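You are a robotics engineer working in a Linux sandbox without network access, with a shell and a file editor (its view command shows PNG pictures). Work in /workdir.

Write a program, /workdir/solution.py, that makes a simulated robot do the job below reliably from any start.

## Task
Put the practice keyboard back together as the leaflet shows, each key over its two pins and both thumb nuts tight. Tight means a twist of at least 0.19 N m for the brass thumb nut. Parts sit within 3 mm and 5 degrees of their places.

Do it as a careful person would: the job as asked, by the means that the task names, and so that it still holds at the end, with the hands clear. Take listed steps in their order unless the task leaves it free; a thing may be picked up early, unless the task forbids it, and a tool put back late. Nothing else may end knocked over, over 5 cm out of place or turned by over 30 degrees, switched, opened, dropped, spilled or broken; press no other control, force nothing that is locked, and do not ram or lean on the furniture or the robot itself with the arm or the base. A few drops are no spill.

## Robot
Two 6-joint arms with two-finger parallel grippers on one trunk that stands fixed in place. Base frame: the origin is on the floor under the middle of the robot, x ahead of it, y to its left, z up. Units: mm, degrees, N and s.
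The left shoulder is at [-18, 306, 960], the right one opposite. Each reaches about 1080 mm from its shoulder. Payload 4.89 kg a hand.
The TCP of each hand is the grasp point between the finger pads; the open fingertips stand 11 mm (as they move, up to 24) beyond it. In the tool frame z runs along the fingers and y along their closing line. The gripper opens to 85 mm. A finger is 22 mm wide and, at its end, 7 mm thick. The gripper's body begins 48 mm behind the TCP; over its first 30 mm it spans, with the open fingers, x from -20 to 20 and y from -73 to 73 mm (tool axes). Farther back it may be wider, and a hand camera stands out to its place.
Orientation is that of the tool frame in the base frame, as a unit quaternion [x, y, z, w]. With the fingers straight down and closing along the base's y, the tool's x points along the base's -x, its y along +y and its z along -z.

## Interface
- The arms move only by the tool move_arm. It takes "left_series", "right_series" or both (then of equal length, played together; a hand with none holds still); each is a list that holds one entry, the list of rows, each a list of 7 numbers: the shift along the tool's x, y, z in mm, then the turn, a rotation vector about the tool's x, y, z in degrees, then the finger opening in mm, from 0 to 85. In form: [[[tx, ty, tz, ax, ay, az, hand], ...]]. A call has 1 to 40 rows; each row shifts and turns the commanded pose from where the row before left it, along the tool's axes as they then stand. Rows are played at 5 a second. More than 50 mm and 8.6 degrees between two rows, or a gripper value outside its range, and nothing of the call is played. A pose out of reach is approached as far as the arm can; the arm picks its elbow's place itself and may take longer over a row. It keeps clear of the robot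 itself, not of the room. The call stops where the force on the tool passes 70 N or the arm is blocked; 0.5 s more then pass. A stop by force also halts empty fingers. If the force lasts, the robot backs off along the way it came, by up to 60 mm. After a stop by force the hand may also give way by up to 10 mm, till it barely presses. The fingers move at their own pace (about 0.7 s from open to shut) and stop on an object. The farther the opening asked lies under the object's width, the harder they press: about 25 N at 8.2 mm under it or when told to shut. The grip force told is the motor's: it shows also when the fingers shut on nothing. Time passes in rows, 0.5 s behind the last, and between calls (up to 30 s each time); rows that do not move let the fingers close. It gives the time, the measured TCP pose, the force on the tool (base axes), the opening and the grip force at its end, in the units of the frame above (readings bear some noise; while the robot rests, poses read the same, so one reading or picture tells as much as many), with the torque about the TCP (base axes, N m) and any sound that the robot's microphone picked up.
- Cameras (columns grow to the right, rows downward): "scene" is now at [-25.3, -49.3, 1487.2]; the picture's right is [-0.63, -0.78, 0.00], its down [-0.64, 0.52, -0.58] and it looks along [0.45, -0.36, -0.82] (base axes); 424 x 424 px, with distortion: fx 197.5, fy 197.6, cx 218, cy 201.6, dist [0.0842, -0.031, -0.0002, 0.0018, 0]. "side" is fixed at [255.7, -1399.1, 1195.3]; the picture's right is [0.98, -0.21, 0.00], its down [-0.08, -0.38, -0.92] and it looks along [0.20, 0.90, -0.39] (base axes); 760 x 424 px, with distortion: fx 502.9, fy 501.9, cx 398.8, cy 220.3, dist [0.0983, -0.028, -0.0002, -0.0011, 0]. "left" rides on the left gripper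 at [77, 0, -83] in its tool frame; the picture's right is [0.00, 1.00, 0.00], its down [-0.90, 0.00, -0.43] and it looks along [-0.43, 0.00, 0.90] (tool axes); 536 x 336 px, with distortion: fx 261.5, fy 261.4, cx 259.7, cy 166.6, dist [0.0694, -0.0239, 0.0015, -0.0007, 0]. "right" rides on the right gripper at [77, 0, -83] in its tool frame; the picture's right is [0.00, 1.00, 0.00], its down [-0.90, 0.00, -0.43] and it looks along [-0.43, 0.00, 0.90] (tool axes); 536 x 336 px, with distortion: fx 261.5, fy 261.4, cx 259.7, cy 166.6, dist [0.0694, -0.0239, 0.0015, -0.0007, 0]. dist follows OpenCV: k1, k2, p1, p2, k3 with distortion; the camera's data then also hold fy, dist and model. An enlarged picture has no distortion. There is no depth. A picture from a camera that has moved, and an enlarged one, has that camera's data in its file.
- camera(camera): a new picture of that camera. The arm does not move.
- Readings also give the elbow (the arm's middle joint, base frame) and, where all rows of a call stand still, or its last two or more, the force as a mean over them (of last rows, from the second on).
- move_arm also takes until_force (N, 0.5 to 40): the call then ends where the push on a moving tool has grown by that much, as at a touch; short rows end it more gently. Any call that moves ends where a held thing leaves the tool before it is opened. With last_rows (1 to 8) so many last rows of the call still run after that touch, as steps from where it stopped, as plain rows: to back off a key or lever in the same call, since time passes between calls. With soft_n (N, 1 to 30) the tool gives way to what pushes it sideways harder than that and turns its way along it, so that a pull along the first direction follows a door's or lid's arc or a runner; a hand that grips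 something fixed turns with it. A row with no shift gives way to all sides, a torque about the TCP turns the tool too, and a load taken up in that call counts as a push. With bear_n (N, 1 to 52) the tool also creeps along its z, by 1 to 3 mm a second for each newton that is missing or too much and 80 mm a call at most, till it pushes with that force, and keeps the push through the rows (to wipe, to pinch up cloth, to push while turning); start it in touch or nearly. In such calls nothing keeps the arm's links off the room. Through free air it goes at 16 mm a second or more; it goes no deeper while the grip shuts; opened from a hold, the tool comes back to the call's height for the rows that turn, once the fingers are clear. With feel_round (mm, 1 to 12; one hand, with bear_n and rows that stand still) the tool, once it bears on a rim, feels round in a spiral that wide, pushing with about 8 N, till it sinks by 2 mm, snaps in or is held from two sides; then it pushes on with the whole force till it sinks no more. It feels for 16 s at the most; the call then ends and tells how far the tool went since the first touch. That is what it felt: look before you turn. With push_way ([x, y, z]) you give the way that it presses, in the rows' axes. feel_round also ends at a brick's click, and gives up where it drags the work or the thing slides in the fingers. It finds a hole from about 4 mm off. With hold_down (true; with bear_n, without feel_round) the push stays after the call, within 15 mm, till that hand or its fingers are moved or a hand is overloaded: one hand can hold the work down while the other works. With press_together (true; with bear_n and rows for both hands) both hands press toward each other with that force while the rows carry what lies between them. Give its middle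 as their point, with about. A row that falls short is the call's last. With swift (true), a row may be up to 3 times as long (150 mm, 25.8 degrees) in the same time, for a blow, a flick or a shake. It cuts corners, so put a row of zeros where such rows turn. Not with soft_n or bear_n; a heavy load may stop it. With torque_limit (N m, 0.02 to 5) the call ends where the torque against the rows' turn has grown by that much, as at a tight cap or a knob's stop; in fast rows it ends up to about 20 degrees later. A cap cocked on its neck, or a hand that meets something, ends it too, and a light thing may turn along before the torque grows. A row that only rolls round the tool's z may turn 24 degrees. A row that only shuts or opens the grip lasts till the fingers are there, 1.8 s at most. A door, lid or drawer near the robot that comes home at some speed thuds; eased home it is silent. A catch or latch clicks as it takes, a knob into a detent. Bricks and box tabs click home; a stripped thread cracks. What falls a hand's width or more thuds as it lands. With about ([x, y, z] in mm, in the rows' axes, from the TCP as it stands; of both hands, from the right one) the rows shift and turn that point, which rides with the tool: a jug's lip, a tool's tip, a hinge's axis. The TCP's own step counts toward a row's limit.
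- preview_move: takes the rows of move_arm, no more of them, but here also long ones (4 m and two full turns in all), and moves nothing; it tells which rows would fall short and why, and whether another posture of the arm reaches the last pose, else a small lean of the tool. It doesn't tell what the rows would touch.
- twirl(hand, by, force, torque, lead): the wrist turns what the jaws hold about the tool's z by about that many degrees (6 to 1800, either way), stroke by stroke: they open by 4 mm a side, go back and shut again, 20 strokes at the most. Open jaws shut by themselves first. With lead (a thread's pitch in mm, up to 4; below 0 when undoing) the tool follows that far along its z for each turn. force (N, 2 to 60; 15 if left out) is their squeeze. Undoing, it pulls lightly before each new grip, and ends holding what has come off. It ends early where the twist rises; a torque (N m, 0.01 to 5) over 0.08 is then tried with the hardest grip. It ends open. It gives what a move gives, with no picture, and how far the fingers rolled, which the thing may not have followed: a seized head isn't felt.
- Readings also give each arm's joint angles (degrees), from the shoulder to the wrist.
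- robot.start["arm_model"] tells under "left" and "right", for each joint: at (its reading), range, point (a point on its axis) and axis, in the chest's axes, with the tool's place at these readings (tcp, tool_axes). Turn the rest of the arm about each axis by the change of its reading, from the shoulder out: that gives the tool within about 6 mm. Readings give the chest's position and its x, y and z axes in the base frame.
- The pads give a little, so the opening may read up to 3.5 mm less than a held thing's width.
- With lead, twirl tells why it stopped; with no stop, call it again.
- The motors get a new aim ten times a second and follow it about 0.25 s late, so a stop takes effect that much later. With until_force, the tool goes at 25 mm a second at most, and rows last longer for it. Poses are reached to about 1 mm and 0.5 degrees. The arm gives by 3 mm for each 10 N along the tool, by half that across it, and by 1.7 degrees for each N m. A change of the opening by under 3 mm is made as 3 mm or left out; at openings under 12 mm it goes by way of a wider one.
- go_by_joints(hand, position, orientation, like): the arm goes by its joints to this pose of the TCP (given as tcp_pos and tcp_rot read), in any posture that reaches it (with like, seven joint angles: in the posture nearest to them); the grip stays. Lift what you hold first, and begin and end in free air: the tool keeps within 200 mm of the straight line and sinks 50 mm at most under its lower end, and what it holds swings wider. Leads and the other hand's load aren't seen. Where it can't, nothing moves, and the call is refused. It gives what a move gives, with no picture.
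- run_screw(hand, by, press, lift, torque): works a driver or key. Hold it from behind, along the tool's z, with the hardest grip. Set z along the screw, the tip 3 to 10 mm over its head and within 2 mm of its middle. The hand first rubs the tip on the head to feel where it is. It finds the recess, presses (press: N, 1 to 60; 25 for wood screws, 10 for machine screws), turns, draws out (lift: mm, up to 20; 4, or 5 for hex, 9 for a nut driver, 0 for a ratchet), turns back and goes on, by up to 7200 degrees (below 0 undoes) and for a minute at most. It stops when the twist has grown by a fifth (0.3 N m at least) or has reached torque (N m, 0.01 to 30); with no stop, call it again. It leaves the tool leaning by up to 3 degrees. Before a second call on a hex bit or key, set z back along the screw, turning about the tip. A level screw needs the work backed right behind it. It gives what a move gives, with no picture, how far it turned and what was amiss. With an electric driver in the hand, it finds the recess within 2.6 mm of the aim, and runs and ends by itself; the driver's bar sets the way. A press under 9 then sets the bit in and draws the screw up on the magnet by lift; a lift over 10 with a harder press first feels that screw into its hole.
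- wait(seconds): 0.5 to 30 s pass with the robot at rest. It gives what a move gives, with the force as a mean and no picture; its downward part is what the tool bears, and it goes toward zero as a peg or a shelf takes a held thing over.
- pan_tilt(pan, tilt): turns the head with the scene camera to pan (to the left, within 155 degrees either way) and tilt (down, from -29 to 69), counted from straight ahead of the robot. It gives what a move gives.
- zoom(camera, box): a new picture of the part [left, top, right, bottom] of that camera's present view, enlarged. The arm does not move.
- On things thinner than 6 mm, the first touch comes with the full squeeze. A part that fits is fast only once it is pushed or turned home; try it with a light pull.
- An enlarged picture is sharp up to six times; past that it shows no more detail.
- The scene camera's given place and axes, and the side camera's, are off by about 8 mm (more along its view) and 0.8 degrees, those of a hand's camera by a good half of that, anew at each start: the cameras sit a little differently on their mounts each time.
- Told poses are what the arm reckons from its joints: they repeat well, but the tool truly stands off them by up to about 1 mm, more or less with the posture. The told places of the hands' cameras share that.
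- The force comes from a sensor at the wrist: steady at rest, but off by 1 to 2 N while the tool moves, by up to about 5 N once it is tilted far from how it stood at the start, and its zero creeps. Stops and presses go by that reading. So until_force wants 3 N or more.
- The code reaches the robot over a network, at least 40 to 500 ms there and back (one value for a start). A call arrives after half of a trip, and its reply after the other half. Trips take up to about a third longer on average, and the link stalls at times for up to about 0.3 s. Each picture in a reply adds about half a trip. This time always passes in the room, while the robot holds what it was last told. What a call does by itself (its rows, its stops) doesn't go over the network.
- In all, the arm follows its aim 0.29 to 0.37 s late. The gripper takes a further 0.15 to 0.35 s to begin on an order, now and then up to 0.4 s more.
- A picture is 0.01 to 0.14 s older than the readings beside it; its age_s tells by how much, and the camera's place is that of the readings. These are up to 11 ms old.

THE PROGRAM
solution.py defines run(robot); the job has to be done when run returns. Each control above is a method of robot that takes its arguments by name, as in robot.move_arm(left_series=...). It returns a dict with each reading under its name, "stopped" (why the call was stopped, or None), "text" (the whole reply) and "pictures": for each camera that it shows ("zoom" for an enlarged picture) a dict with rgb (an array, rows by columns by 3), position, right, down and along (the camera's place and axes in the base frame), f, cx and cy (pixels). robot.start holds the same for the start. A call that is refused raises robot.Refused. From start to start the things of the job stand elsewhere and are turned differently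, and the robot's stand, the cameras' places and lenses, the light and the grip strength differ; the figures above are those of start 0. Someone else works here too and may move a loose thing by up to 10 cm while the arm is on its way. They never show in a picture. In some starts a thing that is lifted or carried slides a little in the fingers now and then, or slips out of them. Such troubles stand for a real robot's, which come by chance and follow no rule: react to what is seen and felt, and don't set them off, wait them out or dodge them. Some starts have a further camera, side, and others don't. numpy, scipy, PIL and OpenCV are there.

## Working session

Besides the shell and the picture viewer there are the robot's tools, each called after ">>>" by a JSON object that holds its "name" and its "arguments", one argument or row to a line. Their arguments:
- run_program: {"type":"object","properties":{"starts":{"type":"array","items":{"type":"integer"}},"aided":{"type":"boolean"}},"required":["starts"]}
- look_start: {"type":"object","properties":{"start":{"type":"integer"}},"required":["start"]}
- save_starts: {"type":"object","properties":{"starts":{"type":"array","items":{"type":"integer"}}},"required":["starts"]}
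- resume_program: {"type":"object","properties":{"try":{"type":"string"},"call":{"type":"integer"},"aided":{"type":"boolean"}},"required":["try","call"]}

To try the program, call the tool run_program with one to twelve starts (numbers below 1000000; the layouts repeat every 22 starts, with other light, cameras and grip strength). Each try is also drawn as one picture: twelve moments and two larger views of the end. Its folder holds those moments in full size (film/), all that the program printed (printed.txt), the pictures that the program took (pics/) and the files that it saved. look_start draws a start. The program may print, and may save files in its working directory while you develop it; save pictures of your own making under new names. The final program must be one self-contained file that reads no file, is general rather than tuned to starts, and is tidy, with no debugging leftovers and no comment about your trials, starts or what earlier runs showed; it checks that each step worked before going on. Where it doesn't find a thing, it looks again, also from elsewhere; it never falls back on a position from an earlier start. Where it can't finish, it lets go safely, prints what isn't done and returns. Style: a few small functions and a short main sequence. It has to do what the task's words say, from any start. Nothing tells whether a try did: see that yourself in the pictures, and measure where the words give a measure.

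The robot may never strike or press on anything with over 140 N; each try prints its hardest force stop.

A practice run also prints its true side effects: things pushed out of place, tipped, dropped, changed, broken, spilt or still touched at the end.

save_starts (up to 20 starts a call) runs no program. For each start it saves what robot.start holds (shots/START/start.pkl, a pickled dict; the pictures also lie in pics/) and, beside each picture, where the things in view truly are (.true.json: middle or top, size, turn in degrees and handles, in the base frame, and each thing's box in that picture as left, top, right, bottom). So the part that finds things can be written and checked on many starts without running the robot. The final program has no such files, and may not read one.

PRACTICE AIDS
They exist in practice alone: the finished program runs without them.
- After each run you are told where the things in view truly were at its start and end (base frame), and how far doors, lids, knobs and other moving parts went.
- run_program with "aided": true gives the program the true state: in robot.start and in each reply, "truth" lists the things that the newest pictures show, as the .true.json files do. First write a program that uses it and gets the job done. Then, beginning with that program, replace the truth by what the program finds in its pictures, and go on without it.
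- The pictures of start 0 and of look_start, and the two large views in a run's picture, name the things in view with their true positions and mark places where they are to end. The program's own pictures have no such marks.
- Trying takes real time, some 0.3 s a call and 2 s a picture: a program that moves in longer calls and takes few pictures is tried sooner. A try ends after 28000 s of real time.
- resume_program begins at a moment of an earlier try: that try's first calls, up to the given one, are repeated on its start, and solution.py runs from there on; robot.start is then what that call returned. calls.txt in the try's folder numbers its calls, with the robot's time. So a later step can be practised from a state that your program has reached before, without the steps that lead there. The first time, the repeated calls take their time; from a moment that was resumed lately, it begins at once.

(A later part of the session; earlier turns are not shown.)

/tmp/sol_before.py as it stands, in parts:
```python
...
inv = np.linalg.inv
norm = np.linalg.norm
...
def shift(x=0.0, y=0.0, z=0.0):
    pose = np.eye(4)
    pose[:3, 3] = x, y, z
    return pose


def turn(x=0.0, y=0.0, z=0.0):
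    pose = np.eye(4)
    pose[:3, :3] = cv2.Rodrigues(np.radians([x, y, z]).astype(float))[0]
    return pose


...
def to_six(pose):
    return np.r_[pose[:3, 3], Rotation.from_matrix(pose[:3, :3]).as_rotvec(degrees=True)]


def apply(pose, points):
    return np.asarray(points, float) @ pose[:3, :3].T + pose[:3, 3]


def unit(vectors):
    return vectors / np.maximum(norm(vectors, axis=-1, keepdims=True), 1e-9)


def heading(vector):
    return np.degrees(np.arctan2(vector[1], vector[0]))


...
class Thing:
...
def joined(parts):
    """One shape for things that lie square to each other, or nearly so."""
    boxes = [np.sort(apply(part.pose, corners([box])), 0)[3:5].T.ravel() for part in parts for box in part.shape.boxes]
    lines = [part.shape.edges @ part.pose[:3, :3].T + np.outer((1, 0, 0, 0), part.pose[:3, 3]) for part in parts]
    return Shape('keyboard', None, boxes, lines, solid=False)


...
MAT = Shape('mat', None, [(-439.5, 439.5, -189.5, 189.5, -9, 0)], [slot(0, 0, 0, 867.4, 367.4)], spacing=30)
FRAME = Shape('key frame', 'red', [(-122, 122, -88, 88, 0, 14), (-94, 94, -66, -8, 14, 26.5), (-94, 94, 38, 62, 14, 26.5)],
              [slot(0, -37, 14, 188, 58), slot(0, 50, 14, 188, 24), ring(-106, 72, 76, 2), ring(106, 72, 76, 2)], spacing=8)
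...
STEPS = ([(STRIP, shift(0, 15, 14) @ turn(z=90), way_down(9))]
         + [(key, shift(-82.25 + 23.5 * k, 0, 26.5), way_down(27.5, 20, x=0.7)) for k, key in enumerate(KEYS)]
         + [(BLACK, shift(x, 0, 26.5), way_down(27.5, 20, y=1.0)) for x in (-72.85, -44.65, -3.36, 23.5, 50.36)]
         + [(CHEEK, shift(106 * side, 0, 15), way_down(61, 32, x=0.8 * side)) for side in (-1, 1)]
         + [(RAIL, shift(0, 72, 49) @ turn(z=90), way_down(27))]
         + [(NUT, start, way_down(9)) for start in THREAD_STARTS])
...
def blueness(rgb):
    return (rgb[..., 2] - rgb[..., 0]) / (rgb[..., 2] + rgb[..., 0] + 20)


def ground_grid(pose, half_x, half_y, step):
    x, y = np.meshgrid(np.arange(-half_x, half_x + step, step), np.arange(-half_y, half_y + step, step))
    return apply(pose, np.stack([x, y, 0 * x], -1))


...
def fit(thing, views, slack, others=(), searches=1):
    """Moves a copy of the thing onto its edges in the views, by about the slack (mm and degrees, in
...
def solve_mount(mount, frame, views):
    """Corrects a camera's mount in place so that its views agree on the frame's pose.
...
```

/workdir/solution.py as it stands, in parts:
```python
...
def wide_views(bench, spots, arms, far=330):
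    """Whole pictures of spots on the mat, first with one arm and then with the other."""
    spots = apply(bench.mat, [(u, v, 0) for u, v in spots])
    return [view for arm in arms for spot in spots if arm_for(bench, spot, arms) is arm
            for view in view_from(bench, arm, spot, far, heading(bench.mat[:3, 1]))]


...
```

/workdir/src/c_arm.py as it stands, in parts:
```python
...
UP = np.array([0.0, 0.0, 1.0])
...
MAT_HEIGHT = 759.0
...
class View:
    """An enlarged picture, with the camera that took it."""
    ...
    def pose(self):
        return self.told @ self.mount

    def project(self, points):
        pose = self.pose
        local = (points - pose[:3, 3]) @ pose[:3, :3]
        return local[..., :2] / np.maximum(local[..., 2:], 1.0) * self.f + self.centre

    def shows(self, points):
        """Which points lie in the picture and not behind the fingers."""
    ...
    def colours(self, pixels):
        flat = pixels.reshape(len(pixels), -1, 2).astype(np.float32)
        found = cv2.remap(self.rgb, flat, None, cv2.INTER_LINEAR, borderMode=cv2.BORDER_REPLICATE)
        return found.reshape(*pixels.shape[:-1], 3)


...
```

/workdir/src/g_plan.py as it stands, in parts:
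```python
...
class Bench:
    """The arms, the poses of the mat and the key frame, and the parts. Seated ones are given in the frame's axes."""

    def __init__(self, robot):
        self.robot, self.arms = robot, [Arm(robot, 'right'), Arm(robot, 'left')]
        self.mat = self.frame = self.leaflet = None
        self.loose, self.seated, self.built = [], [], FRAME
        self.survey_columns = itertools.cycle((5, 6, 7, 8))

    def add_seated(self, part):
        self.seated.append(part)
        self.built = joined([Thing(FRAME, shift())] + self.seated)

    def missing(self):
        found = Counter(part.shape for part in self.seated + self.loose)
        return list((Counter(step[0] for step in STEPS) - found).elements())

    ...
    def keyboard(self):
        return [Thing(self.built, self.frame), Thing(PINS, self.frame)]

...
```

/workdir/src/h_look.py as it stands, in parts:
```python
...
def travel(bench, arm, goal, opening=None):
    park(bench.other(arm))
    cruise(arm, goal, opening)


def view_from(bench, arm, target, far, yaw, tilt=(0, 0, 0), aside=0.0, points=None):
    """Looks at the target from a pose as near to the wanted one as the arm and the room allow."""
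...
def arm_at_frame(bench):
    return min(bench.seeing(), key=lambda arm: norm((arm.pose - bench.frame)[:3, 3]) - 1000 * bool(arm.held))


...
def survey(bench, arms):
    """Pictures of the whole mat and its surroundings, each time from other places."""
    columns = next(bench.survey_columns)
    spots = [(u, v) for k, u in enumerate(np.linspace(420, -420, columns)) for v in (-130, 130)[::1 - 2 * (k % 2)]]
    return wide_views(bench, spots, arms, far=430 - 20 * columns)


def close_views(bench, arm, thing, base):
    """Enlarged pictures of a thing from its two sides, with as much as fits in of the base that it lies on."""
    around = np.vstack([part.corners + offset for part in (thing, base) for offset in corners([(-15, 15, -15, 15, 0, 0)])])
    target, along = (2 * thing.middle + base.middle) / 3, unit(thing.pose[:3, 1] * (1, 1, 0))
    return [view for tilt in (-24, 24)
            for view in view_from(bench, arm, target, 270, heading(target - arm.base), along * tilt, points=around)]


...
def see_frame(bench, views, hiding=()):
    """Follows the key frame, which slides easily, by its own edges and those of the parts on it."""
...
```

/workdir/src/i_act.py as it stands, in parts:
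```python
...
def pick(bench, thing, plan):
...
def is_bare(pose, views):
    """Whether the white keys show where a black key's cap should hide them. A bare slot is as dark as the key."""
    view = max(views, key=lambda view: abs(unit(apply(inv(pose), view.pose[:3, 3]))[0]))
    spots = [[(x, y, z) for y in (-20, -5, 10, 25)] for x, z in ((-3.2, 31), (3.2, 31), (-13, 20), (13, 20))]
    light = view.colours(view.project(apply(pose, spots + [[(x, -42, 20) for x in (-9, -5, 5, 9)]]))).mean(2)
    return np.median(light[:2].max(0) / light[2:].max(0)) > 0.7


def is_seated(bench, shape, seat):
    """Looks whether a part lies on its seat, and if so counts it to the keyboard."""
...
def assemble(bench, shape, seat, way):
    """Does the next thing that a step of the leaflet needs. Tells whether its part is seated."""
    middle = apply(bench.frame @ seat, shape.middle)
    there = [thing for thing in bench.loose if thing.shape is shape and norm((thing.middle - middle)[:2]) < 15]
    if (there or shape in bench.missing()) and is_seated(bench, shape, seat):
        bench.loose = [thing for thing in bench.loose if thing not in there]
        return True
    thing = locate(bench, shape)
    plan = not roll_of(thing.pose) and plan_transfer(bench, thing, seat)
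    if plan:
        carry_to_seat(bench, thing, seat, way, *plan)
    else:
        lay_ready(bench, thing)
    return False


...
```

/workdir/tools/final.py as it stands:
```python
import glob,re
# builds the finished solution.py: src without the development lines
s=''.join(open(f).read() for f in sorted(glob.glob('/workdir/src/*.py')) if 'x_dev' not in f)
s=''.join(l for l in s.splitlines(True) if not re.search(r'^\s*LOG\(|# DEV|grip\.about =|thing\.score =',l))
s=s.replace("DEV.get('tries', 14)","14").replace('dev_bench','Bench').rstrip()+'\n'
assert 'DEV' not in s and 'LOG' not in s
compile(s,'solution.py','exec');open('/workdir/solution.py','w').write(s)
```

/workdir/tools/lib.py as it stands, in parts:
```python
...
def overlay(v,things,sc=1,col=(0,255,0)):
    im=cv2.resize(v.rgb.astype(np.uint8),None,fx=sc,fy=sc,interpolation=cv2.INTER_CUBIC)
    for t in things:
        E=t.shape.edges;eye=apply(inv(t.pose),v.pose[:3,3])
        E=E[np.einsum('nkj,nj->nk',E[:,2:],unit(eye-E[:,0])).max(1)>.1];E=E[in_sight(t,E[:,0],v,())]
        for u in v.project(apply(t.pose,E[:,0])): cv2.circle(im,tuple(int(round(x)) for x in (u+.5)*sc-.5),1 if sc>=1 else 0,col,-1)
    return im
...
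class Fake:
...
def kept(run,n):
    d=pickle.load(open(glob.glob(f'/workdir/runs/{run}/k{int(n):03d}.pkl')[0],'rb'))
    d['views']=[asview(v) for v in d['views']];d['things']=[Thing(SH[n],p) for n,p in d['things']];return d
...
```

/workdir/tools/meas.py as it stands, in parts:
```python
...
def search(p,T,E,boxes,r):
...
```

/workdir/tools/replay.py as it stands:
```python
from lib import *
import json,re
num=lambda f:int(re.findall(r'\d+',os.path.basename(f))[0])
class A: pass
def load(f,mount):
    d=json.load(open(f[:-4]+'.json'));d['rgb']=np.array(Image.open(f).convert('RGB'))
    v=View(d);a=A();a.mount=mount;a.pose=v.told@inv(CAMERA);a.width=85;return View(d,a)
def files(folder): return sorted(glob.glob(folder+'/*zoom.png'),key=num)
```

View /workdir/view/m144.png

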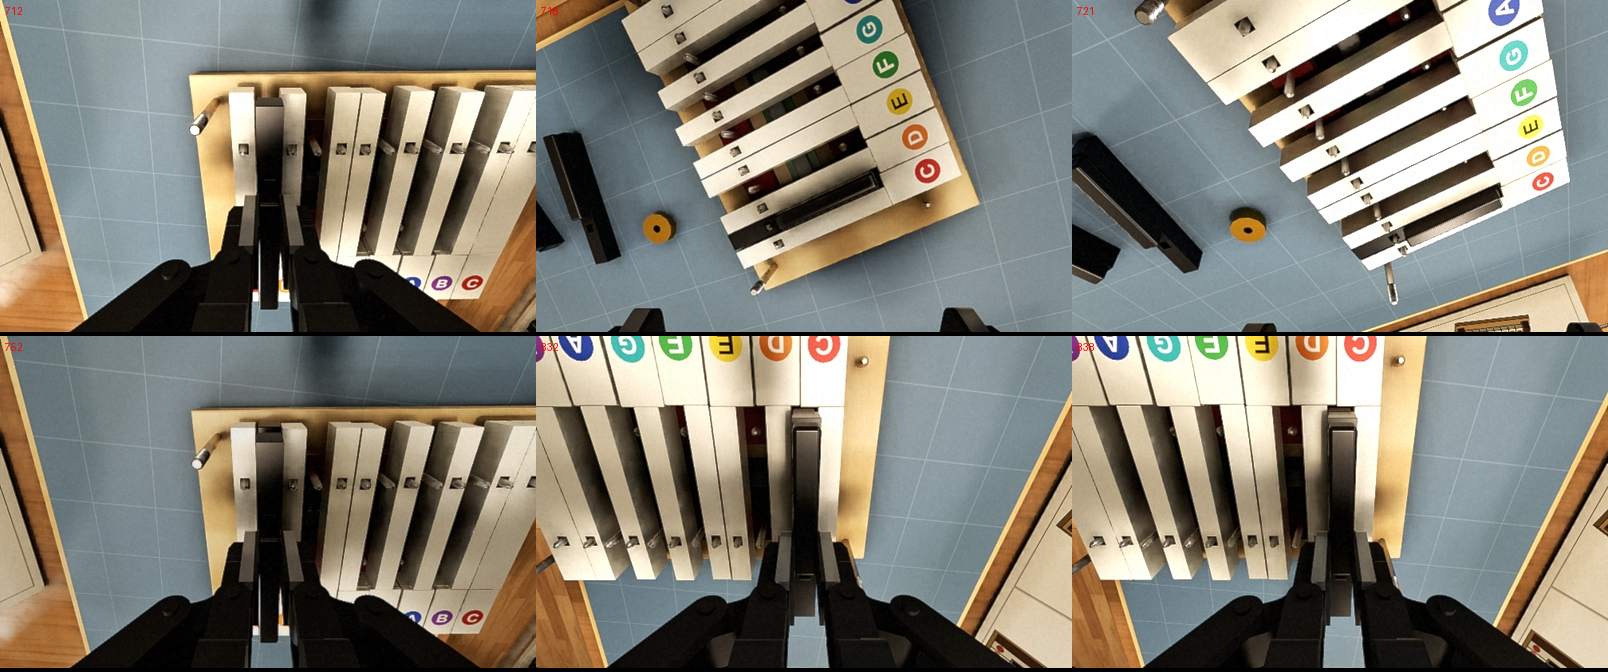

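```bash
cd /workdir/tools && grep -n "def is_bare" -A26 ../src/i_act.py | cut -c1-260; grep -h "seated" ../runs/0{29,33,34}*/log.txt | head -3 | cut -c1-200; cat > t64.py <<'EOF'
from replay import *
fs=files('/workdir/keep036/144')
R,L=np.eye(4),np.eye(4)
views=[load(f,L if 9<=k<16 else R) for k,f in enumerate(fs[:22])]
S=pickle.load(open('/workdir/keep035/122/state.pkl','rb'));frame=S['frame']
for m,vs in ((L,views[10:16]),(R,views[16:22])):
    frame,n=solve_mount(m,solve_mount(m,frame,vs)[0],vs);print(n,to_six(m),to_six(frame))
b=Bench(Fake(survey(0)['start']));b.mat=S['mat'];b.frame=frame
for s in STEPS[:9]: b.add_seated(Thing(s[0],s[1]))
views=[load(f'/workdir/keep036/144/{n}_zoom.png',R) for n in (718,721)]
see_frame(b,views);shape,seat,_=STEPS[9]
for z in (0,6):
    s,t=fit(Thing(shape, b.frame @ shift(z=z) @ seat), views, (1, 1, 3, 2, 1, 0.5), b.keyboard(), 2);print(z,s,to_six(inv(b.frame@seat)@t.pose),(apply(inv(b.frame@seat)@t.pose,shape.corners)-shape.corners)[:,2].round(1))
print(is_bare(b.frame@seat,views))
pickle.dump(dict(R=R,L=L,frame=b.frame),open('/workdir/keep036/144/state.pkl','wb'))
EOF
python t64.py
```

```text
193:def is_bare(pose, views):
194-    """Whether the white keys show where a black key's cap should hide them. A bare slot is as dark as the key."""
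195-    view = max(views, key=lambda view: abs(unit(apply(inv(pose), view.pose[:3, 3]))[0]))
196-    spots = [[(x, y, z) for y in (-20, -5, 10, 25)] for x, z in ((-3.2, 31), (3.2, 31), (-13, 20), (13, 20))]
197-    light = view.colours(view.project(apply(pose, spots + [[(x, -42, 20) for x in (-9, -5, 5, 9)]]))).mean(2)
198-    return np.median(light[:2].max(0) / light[2:].max(0)) > 0.7
199-
200-
201-def is_seated(bench, shape, seat):
202-    """Looks whether a part lies on its seat, and if so counts it to the keyboard."""
203-    views = close_views(bench, arm_at_frame(bench), Thing(shape, bench.frame @ seat), Thing(FRAME, bench.frame))
204-    see_frame(bench, views)
205-    support, seen = best(fit(Thing(shape, bench.frame @ shift(z=z) @ seat), views, (1, 1, 3, 2, 1, 0.5), bench.keyboard(), 2)
206-                         for z in (0, 6))
207-    off = inv(bench.frame @ seat) @ seen.pose
208-    miss = apply(off, shape.corners) - shape.corners
209-    LOG('seated', round(support, 2), to_six(off), abs(miss).max(0), shape is BLACK and is_bare(bench.frame @ seat, views), keep=views, things=[seen])
210-    if (support < 0.5 or norm(miss[:, :2].mean(0)) > 3 or abs(miss[:, 2]).max() > 5
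211-            or shape is BLACK and is_bare(bench.frame @ seat, views)):
212-        return False
213-    bench.add_seated(Thing(shape, seat @ from_six(to_six(off) * (1, 1, 0, 0, 0, 1))))
214-    return True
215-
216-
217-def carry_to_seat(bench, thing, seat, way, plan, goal, drop):
218-    pick(bench, thing, plan)
219-    travel(bench, plan.arm, goal)
[100|162|234] seated 0.8 [ 0.05 -0.38  0.22  0.2   0.51  0.32] [0.57 0.45 0.65] False #7
[130|212|296] seated 0.88 [-0.09 -0.18  0.29 -0.15  0.06 -0.04] [0.15 0.19 0.51] False #13
[160|255|350] seated 0.84 [ 0.2  -0.37  0.03 -0.11  0.39 -0.  ] [0.35 0.37 0.26] False #19
6 [ 1.36 -0.82  6.65  0.37 -0.51  0.23] [ 656.2  -132.99  762.28    0.1    -0.12 -128.84]
6 [-2.35  2.27 -2.69  0.6   0.13  0.29] [ 656.43 -132.23  762.98    0.12   -0.1  -128.81]
   frame 0.73 [ 0.18 -0.23  0.2   0.01 -0.16  0.02]
0 0.7518834432193179 [-0.15  1.56 -1.34 -0.09 -1.75 -0.29] [-1.5 -1.5 -1.6 -1.7 -1.1 -1.1 -1.3 -1.3 -1.5 -1.5 -1.6 -1.6 -1.1 -1.1 -1.2 -1.2]
6 0.7145385101481966 [ 1.07  1.16  0.49 -0.93 -0.23  0.32] [ 1.   1.  -0.9 -0.9  1.   1.  -0.8 -0.8  0.9  0.9 -0.2 -0.2  1.   1.  -0.2 -0.2]
True
```

```bash
cd /workdir/tools && cat > t65.py <<'EOF'
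from replay import *
XS=np.array([-13,-5.5,-3.2,0,3.2,5.5,13]);ZS=np.array([20,26,31,31,31,26,20]);YS=np.arange(-24,37,6)
rows=[];sup={}
def feats(pose,views):
    out=[]
    for v in views:
        P=apply(pose,[[(x,y,z) for y in YS] for x,z in zip(XS,ZS)]+[[(x,-42,20) for x in np.r_[np.linspace(-9,-4,5),np.linspace(4,9,6)]]]+[[(x,y,20) for y in np.linspace(60,78,11)] for x in (-3,3)])
        out.append((unit(apply(inv(pose),v.pose[:3,3])),v.colours(v.project(P)),v.shows(P.reshape(-1,3)).mean()))
    return out
for f in sorted(sum((glob.glob(f'/workdir/runs/0{n}_*/log.txt') for n in (25,29,33,34)),[])):
    run=f.split('/')[-2];L=open(f).readlines()
    for i,l in enumerate(L):
        m=re.search(r'\] seated ([0-9.]+).*#(\d+)',l)
        if not m: continue
        ok=i+1<len(L) and '=== STEP' in L[i+1]
        d=kept(run,m[2]);n=d['state']['seated']
        sup.setdefault((STEPS[n][0].name[-7:],ok),[]).append(float(m[1]))
        if 8<=n<=16 and ok:
            for k in range(9,14): rows.append((run,int(m[2]),k,n,k<=n,feats(d['state']['frame']@STEPS[k][1],d['views'])))
S=pickle.load(open('/workdir/keep036/144/state.pkl','rb'));views=[load(f'/workdir/keep036/144/{n}_zoom.png',S['R']) for n in (718,721)]
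for k in range(9,14): rows.append(('144',0,k,9,k<=9,feats(S['frame']@STEPS[k][1],views)))
pickle.dump(rows,open('/workdir/keep036/slots.pkl','wb'));print(len(rows))
for k,v in sorted(sup.items()): print(k,len(v),sorted(v)[:5] if k[1] else sorted(v)[::-1][:8])
EOF
python t65.py; cat > t66.py <<'EOF'
import pickle,numpy as np
np.set_printoptions(precision=2,suppress=True,linewidth=190)
rows=[r for r in pickle.load(open('/workdir/keep036/slots.pkl','rb')) if abs(r[2]-r[3])<=2 and r[3]<=13 and min(v[2] for v in r[5])>.95]
lab=np.array([r[4] for r in rows]);print(len(rows),lab.sum())
obl=lambda r:max(r[5],key=lambda v:abs(v[0][0]))
def ratios(v):
    l=v[1].mean(2);ref=np.maximum(l[[0,6]].max(0),l[7]);return l/ref
def far(v): return 2 if v[0][0]>0 else 4
F=dict(old=lambda r:np.median(ratios(obl(r))[[2,4]].max(0)),
 mn=lambda r:np.min(ratios(obl(r))[[2,4]].max(0)),
 farmin=lambda r:np.min(ratios(obl(r))[far(obl(r))]),
 farmed=lambda r:np.median(ratios(obl(r))[far(obl(r))]),
 both=lambda r:min(np.median(ratios(v)[far(v)]) for v in r[5]),
 obl=lambda r:abs(obl(r)[0][0]))
for n,f in F.items():
    x=np.array([f(r) for r in rows]);print(n,'filled',np.sort(x[lab])[::-1][:8],'bare',np.sort(x[~lab])[:8])
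EOF
python t66.py
```

```text
1825
('ack key', True) 204 [0.63, 0.67, 0.67, 0.68, 0.68]
('dot key', True) 333 [0.68, 0.71, 0.74, 0.74, 0.75]
('k block', True) 80 [0.74, 0.75, 0.75, 0.76, 0.77]
('rail', False) 9 [0.37, 0.35, 0.34, 0.28, 0.27, 0.27, 0.26, 0.24]
('rail', True) 39 [0.67, 0.68, 0.7, 0.71, 0.71]
('t strip', True) 42 [0.66, 0.69, 0.71, 0.73, 0.74]
('umb nut', False) 10 [0.48, 0.33, 0.32, 0.27, 0.22, 0.01, 0.0, 0.0]
('umb nut', True) 74 [0.56, 0.56, 0.59, 0.62, 0.62]
841 490
old filled [0.7  0.67 0.65 0.64 0.64 0.63 0.63 0.62] bare [0.85 0.88 0.88 0.89 0.89 0.9  0.91 0.91]
mn filled [0.47 0.45 0.44 0.42 0.41 0.41 0.4  0.39] bare [0.85 0.85 0.87 0.87 0.88 0.88 0.89 0.89]
farmin filled [0.38 0.37 0.33 0.31 0.3  0.3  0.3  0.3 ] bare [0.44 0.55 0.6  0.64 0.75 0.76 0.85 0.85]
farmed filled [0.7  0.67 0.65 0.64 0.64 0.63 0.62 0.61] bare [0.62 0.62 0.7  0.72 0.8  0.85 0.88 0.88]
both filled [0.3  0.27 0.25 0.24 0.23 0.23 0.22 0.22] bare [0.   0.   0.01 0.01 0.01 0.01 0.01 0.01]
obl filled [0.75 0.74 0.73 0.72 0.72 0.71 0.71 0.71] bare [0.35 0.38 0.38 0.38 0.38 0.38 0.38 0.38]
```

```bash
cd /workdir && head -6 tools/e1.py > tools/ed.py && cat > tools/e1.py <<'EOF'
from ed import *
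sub('''    """Whether the white keys show where a black key's cap should hide them. A bare slot is as dark as the key."""''',
    '''    """Whether the white keys show all along where a black key's cap should hide them.
    A bare slot is as dark as the key, and a part of the cap may glint."""''')
sub('''for y in (-20, -5, 10, 25)] for x, z''','''for y in range(-24, 37, 12)] for x, z''')
sub('''for x in (-9, -5, 5, 9)]]))).mean(2)
    return np.median(light[:2].max(0) / light[2:].max(0)) > 0.7''','''for x in (-9, -7, -5, 5, 7, 9)]]))).mean(2)
    return (light[:2].max(0) > 0.7 * light[2:].max(0)).all()''')
sub('''    views = close_views(bench, arm_at_frame(bench), Thing(shape, bench.frame @ seat), Thing(FRAME, bench.frame))
''','''    lean = (-12, 0, 12)[bench.attempts % 3]
    views = close_views(bench, arm_at_frame(bench), Thing(shape, bench.frame @ seat), Thing(FRAME, bench.frame), lean)
''')
sub('''"""Looks whether a part lies on its seat, and if so counts it to the keyboard."""''',
    '''"""Looks, each time from another angle, whether a part lies on its seat, and if so counts it to the keyboard."""''')
sub('''def close_views(bench, arm, thing, base):''','''def close_views(bench, arm, thing, base, lean=0):''')
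sub('''    return [view for tilt in (-24, 24)
            for view in view_from(bench, arm, target, 270, heading(target - arm.base), along * tilt, points=around)]''',
'''    return [view for tilt in np.outer((-24, 24), along) + np.cross(UP, along) * lean
            for view in view_from(bench, arm, target, 270, heading(target - arm.base), tilt, points=around)]''')
sub('''    """The arms, the poses of the mat and the key frame, and the parts. Seated ones are given in the frame's axes."""''',
'''    """The arms, the poses of the mat and the key frame, and the parts. Seated ones are given in the frame's axes.
    `attempts` counts how often a part has been taken toward the next seat."""''')
sub('''        self.loose, self.seated, self.built = [], [], FRAME
''','''        self.loose, self.seated, self.built, self.attempts = [], [], FRAME, 0
''')
sub('''        self.built = joined([Thing(FRAME, shift())] + self.seated)
''','''        self.built, self.attempts = joined([Thing(FRAME, shift())] + self.seated), 0
''')
sub('''    pick(bench, thing, plan)
    travel(bench, plan.arm, goal)''','''    pick(bench, thing, plan)
    bench.attempts += 1
    travel(bench, plan.arm, goal)''')
sub('''    middle = apply(bench.frame @ seat, shape.middle)
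    there = [thing for thing in bench.loose if thing.shape is shape and norm((thing.middle - middle)[:2]) < 15]
    if (there or shape in bench.missing()) and is_seated(bench, shape, seat):
        bench.loose = [thing for thing in bench.loose if thing not in there]
''','''    if bench.attempts and is_seated(bench, shape, seat):
        middle = apply(bench.frame @ seat, shape.middle)
        bench.loose = [part for part in bench.loose if part.shape is not shape or norm((part.middle - middle)[:2]) > 15]
''')
EOF
cd tools && python e1.py; ls ../shots | wc -l; python - <<'EOF'
import pickle,numpy as np
s=pickle.load(open('/workdir/shots/3/start.pkl','rb'))
print([k for k in s]);m=s['arm_model']['right'];print(m['at'],s['right_joint angles'],np.round(m['point']),m['tcp'],s['right_tcp_pos'],s['right_elbow'],s['pictures']['scene']['position'],s['head pan, tilt'])
EOF
grep -n "def look_over" -A24 ../src/h_look.py | cut -c1-200; cat ../keep036/135/000_scene.json
```

```text
40
['stopped', 'text', 'clock', 'left_tcp_pos', 'left_tcp_rot', 'left_force', 'left_moment', 'left_width', 'left_gripper_force', 'left_joint angles', 'left_elbow', 'right_tcp_pos', 'right_tcp_rot', 'right_force', 'right_moment', 'right_width', 'right_gripper_force', 'right_joint angles', 'right_elbow', 'chest position', 'chest axes', 'head pan, tilt', 'pictures', 'arm_model']
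[-88.54, 2.36, 0.0, 95.28, 97.67, 90.0, -88.52] [-88.5, 2.4, 0.0, 95.3, 97.7, 90.0, -88.5] [[  60. -420.    0.]
 [ 198. -416.    0.]
 [ 198. -416.    0.]
 [  67. -437.  425.]
 [  77. -826.  372.]
 [ 204. -822.  372.]
 [ 207. -922.  273.]] [206.9, -922.6, 130.6] [207.0, -922.5, 1090.5] [67.8, -437.0, 1385.2] [ -27.   -50.2 1486.3] [-40.4, 55.6]
112:def look_over(bench):
113-    """Finds the mat, the key frame, the leaflet and the parts, and calibrates the cameras of the arms that are near."""
114-    bench.mat = at_height(spot_mat(View(bench.robot.start['pictures']['scene'])), MAT_HEIGHT)
115-    for _ in range(3):
116-        views = survey(bench, bench.arms)
117-        for arm in bench.arms[::-1]:
118-            frame = spot_frame(views, bench.mat)[1]
119-            if frame and any(view.mount is arm.mount for view in views):
120-                bench.frame = bench.frame if bench.seeing() else frame.pose
121-                calibrate(bench, arm)
122-        views = [view for view in views if any(view.mount is arm.mount for arm in bench.seeing())]
123-        support, mat = best(fit(Thing(MAT, bench.mat @ shift(u, v)), views, (12, 12, 0.5, 0.05, 0.05, 1), searches=4)
124-                            for u in (0, -25, 25, -50, 50) for v in (0, -25, 25))
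125-        LOG('mat', round(support, 2), mat and to_six(inv(bench.mat) @ mat.pose))
126-        if support > 0.5:
127-            bench.mat = shift(*mat.pose[:3, 3]) @ turn(z=heading(mat.pose[:3, 0]))
128-            support, leaflet = spot_leaflet(views, bench.mat)
129-            LOG('leaflet', round(support, 2), to_six(inv(bench.mat) @ leaflet.pose))
130-            bench.leaflet = leaflet if support > 0.5 else None
131-            return take_stock(bench, views)
132-    raise Trouble('the mat with the key frame was not found')
133-
134-
135-def choose(bench, shape):
136-    """Of the loose parts of a shape: one that lies on the key frame, or else the easiest to take."""
{"position": [-26.9, -54.4, 1489.7], "right": [-0.6774, -0.7356, 0.0], "down": [-0.5882, 0.5416, -0.6006], "along": [0.4418, -0.4068, -0.7996], "f": 185.2, "cx": 218.0, "cy": 201.6, "fy": 185.3, "dist": [0.0842, -0.031, -0.0002, 0.0018, 0], "model": "radial", "age_s": 0.022}
```

>>> {"name": "save_starts", "arguments": {
  "starts": [135,223,245,267,289,311,220,226,227,230,237,239,242,248,249,252,259,261,240,231]
}}

```text
shots/135: start.pkl, pics/000_scene.true.json, pics/000_right.true.json, pics/000_left.true.json, pics/000_side.true.json
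shots/223: start.pkl, pics/000_scene.true.json, pics/000_right.true.json, pics/000_left.true.json, pics/000_side.true.json
shots/245: start.pkl, pics/000_scene.true.json, pics/000_right.true.json, pics/000_left.true.json, pics/000_side.true.json
shots/267: start.pkl, pics/000_scene.true.json, pics/000_right.true.json, pics/000_left.true.json, pics/000_side.true.json
shots/289: start.pkl, pics/000_scene.true.json, pics/000_right.true.json, pics/000_left.true.json, pics/000_side.true.json
shots/311: start.pkl, pics/000_scene.true.json, pics/000_right.true.json, pics/000_left.true.json, pics/000_side.true.json
shots/220: start.pkl, pics/000_scene.true.json, pics/000_right.true.json, pics/000_left.true.json, pics/000_side.true.json
shots/226: start.pkl, pics/000_scene.true.json, pics/000_right.true.json, pics/000_left.true.json, pics/000_side.true.json
shots/227: start.pkl, pics/000_scene.true.json, pics/000_right.true.json, pics/000_left.true.json, pics/000_side.true.json
shots/230: start.pkl, pics/000_scene.true.json, pics/000_right.true.json, pics/000_left.true.json, pics/000_side.true.json
shots/237: start.pkl, pics/000_scene.true.json, pics/000_right.true.json, pics/000_left.true.json, pics/000_side.true.json
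shots/239: start.pkl, pics/000_scene.true.json, pics/000_right.true.json, pics/000_left.true.json, pics/000_side.true.json
shots/242: start.pkl, pics/000_scene.true.json, pics/000_right.true.json, pics/000_left.true.json, pics/000_side.true.json
shots/248: start.pkl, pics/000_scene.true.json, pics/000_right.true.json, pics/000_left.true.json, pics/000_side.true.json
shots/249: start.pkl, pics/000_scene.true.json, pics/000_right.true.json, pics/000_left.true.json, pics/000_side.true.json
shots/252: start.pkl, pics/000_scene.true.json, pics/000_right.true.json, pics/000_left.true.json, pics/000_side.true.json
shots/259: start.pkl, pics/000_scene.true.json, pics/000_right.true.json, pics/000_left.true.json, pics/000_side.true.json
shots/261: start.pkl, pics/000_scene.true.json, pics/000_right.true.json, pics/000_left.true.json, pics/000_side.true.json
shots/240: start.pkl, pics/000_scene.true.json, pics/000_right.true.json, pics/000_left.true.json, pics/000_side.true.json
shots/231: start.pkl, pics/000_scene.true.json, pics/000_right.true.json, pics/000_left.true.json, pics/000_side.true.json
```

```bash
cd /workdir/tools && cat > t67.py <<'EOF'
from replay import *
old_spot=spot_mat
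def scene_view(start,radius=90):
    view = View(start['pictures']['scene'])
    pixels = np.dstack(np.meshgrid(*map(np.arange, view.size)))
    rays = unit(np.dstack([(pixels - view.centre) / view.f, np.ones(pixels.shape[:2])]))
    for model in (start['arm_model'][name] for name in ('left', 'right')):
        joints = apply(inv(view.pose), np.add([*model['point'], model['tcp']], start['chest position']))
        for point in np.linspace(joints[:-1], joints[1:], 12).reshape(-1, 3):
            view.rgb[rays @ point > np.sqrt(max(point @ point - radius ** 2, 0))] = 0
    return view
def mat_votes(views, grid):
    votes, count = np.zeros((2, *grid.shape[:2]))
    for view in views:
        rgb = view.colours(view.project(grid))
        blue, shown = blueness(rgb), view.shows(grid.reshape(-1, 3)).reshape(votes.shape)
        vote = shown * (((blue > -0.08) & (blue < 0.3) & (rgb.min(2) > 40)) - 1.0 * (blue < -0.15))
        votes, count = votes + vote, count + abs(vote)
    return votes / np.maximum(count, 1)
def spot_mat(views):
    eye, gaze = views[0].pose[:3, 3], views[0].pose[:3, 2]
    middle = eye + gaze * (MAT_HEIGHT - eye[2]) / gaze[2]
    best = (-np.inf, None)
    for yaw in np.arange(-180, 0, 2.0) + heading(middle):
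        grid = ground_grid(shift(*middle) @ turn(z=yaw), 900, 650, 10)
        vote = mat_votes(views,grid)
        sums = [cv2.boxFilter(vote, -1, tuple(int(side / 10) + rim for side in MAT.size[:2]), normalize=False)
                for rim in (-10, 0, 10)]
        score = (sums[1] - 0.7 * sums[0]) - (sums[2] - sums[1])
        score[norm(grid - middle, axis=2) > 350] = -np.inf
        if score.max() > best[0]:
            best = (score.max(), shift(*grid.reshape(-1, 3)[score.argmax()]) @ turn(z=yaw))
    return best[1]
if __name__=='__main__':
    true={i:pickle.load(open(f'/workdir/cal/{i}.pkl','rb'))['matfit'] for i in range(22)}
    E=[];ims=[]
    for n in sorted(map(int,os.listdir('/workdir/shots'))):
        s=pickle.load(open(f'/workdir/shots/{n}/start.pkl','rb'));T=true[n%22];v=scene_view(s)
        eye, gaze = v.pose[:3, 3], v.pose[:3, 2];middle = eye + gaze * (MAT_HEIGHT - eye[2]) / gaze[2]
        e=[to_six(inv(T)@m)[[0,1,5]] for m in (old_spot(View(s['pictures']['scene'])),spot_mat([v]))];E.append(np.r_[e[0],e[1],apply(inv(T),middle)[:2]])
        if (abs(np.array(e))>(35,22,2.5)).any(): print(n,n%22,E[-1].round())
        if n in (135,223,230): ims.append(overlay(v,[Thing(MAT,T)]))
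    print(abs(np.array(E)).max(0),np.std(E,0));grid(ims,3,'/workdir/view/sc.png')
EOF
time python t67.py
```

```text
3 3 [   4.   14.   -1. -267. -216.  -99. -277.  -83.]
12 12 [   9.  -19.   -3.    8.  -22.   -1. -202.  -30.]
14 14 [ -10.   14.   -0.  -40.   14.   -0. -231.  -95.]
19 19 [ -22.  -25.   -3.  -13.  -20.   -1. -163.  -49.]
21 21 [ -14.  -22.   -0.  -14.  -22.   -0. -234.   10.]
32 10 [-235. -233.  -99. -245. -232.  -99. -137.  -56.]
36 14 [ -54.   20.    1.  -54.   20.    1. -172. -122.]
37 15 [-25.  28.   2. -35.  27.   2.  -4. -12.]
39 17 [  -4.   22.    0.    0.   29.    2. -173. -138.]
135 3 [-128. -234.  -59.    7.    9.   -1. -224.  -59.]
223 3 [  18.   13.   -1.  -10.  -62.  -13. -222.   -4.]
227 7 [  41.    9.    2.   14.   12.   -0. -147.  -57.]
239 19 [-14. -24.  -1. -14. -24.  -1.   7.  96.]
242 0 [  24.   18.    0.   19.   24.    2. -145. -133.]
245 3 [   0.  -14.   -0.  -11.  -80.  -10. -100.  -13.]
249 7 [   3.   16.    0.   -2.   22.    2. -196. -116.]
252 10 [ -8.   6.   1. -38.   6.   1.   1.  16.]
267 3 [ -12.    9.    0.  -18.  -65.  -10. -151.  -72.]
289 3 [   3.    9.    0.  -14.  -60.  -12. -106.  -62.]
[234.82 234.28  98.63 266.76 231.65  98.63 285.23 198.76] [37.22 44.15 14.58 47.29 45.16 17.82 74.89 67.22]
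real	0m44.558s
user	0m44.167s
sys	0m0.372s
```

View /workdir/view/sc.png

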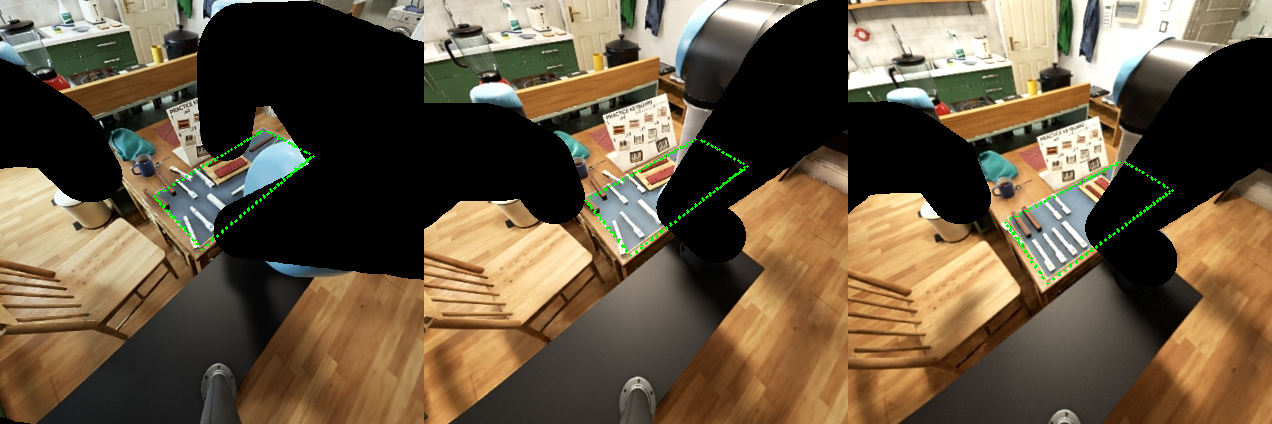

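```bash
cd /workdir && python tools/final.py && cat >> solution.py <<'EOF'


def run(robot):
    import pickle
    bench = Bench(robot)
    scene = View(robot.start['pictures']['scene'])
    eye, gaze = scene.pose[:3, 3], scene.pose[:3, 2]
    middle = eye + gaze * (MAT_HEIGHT - eye[2]) / gaze[2]
    bench.mat = shift(*middle) @ turn(z=heading(middle) - 90)
    views = wide_views(bench, [(u, 0) for u in (330, 0, -330)], bench.arms, 520)
    print([v.tool[:3, 3].round().tolist() for v in views])
    pickle.dump([dict(v.__dict__, rgb=v.rgb.astype(np.uint8)) for v in [scene] + views], open('over.pkl', 'wb'))
EOF
```

```text
(no output)
```

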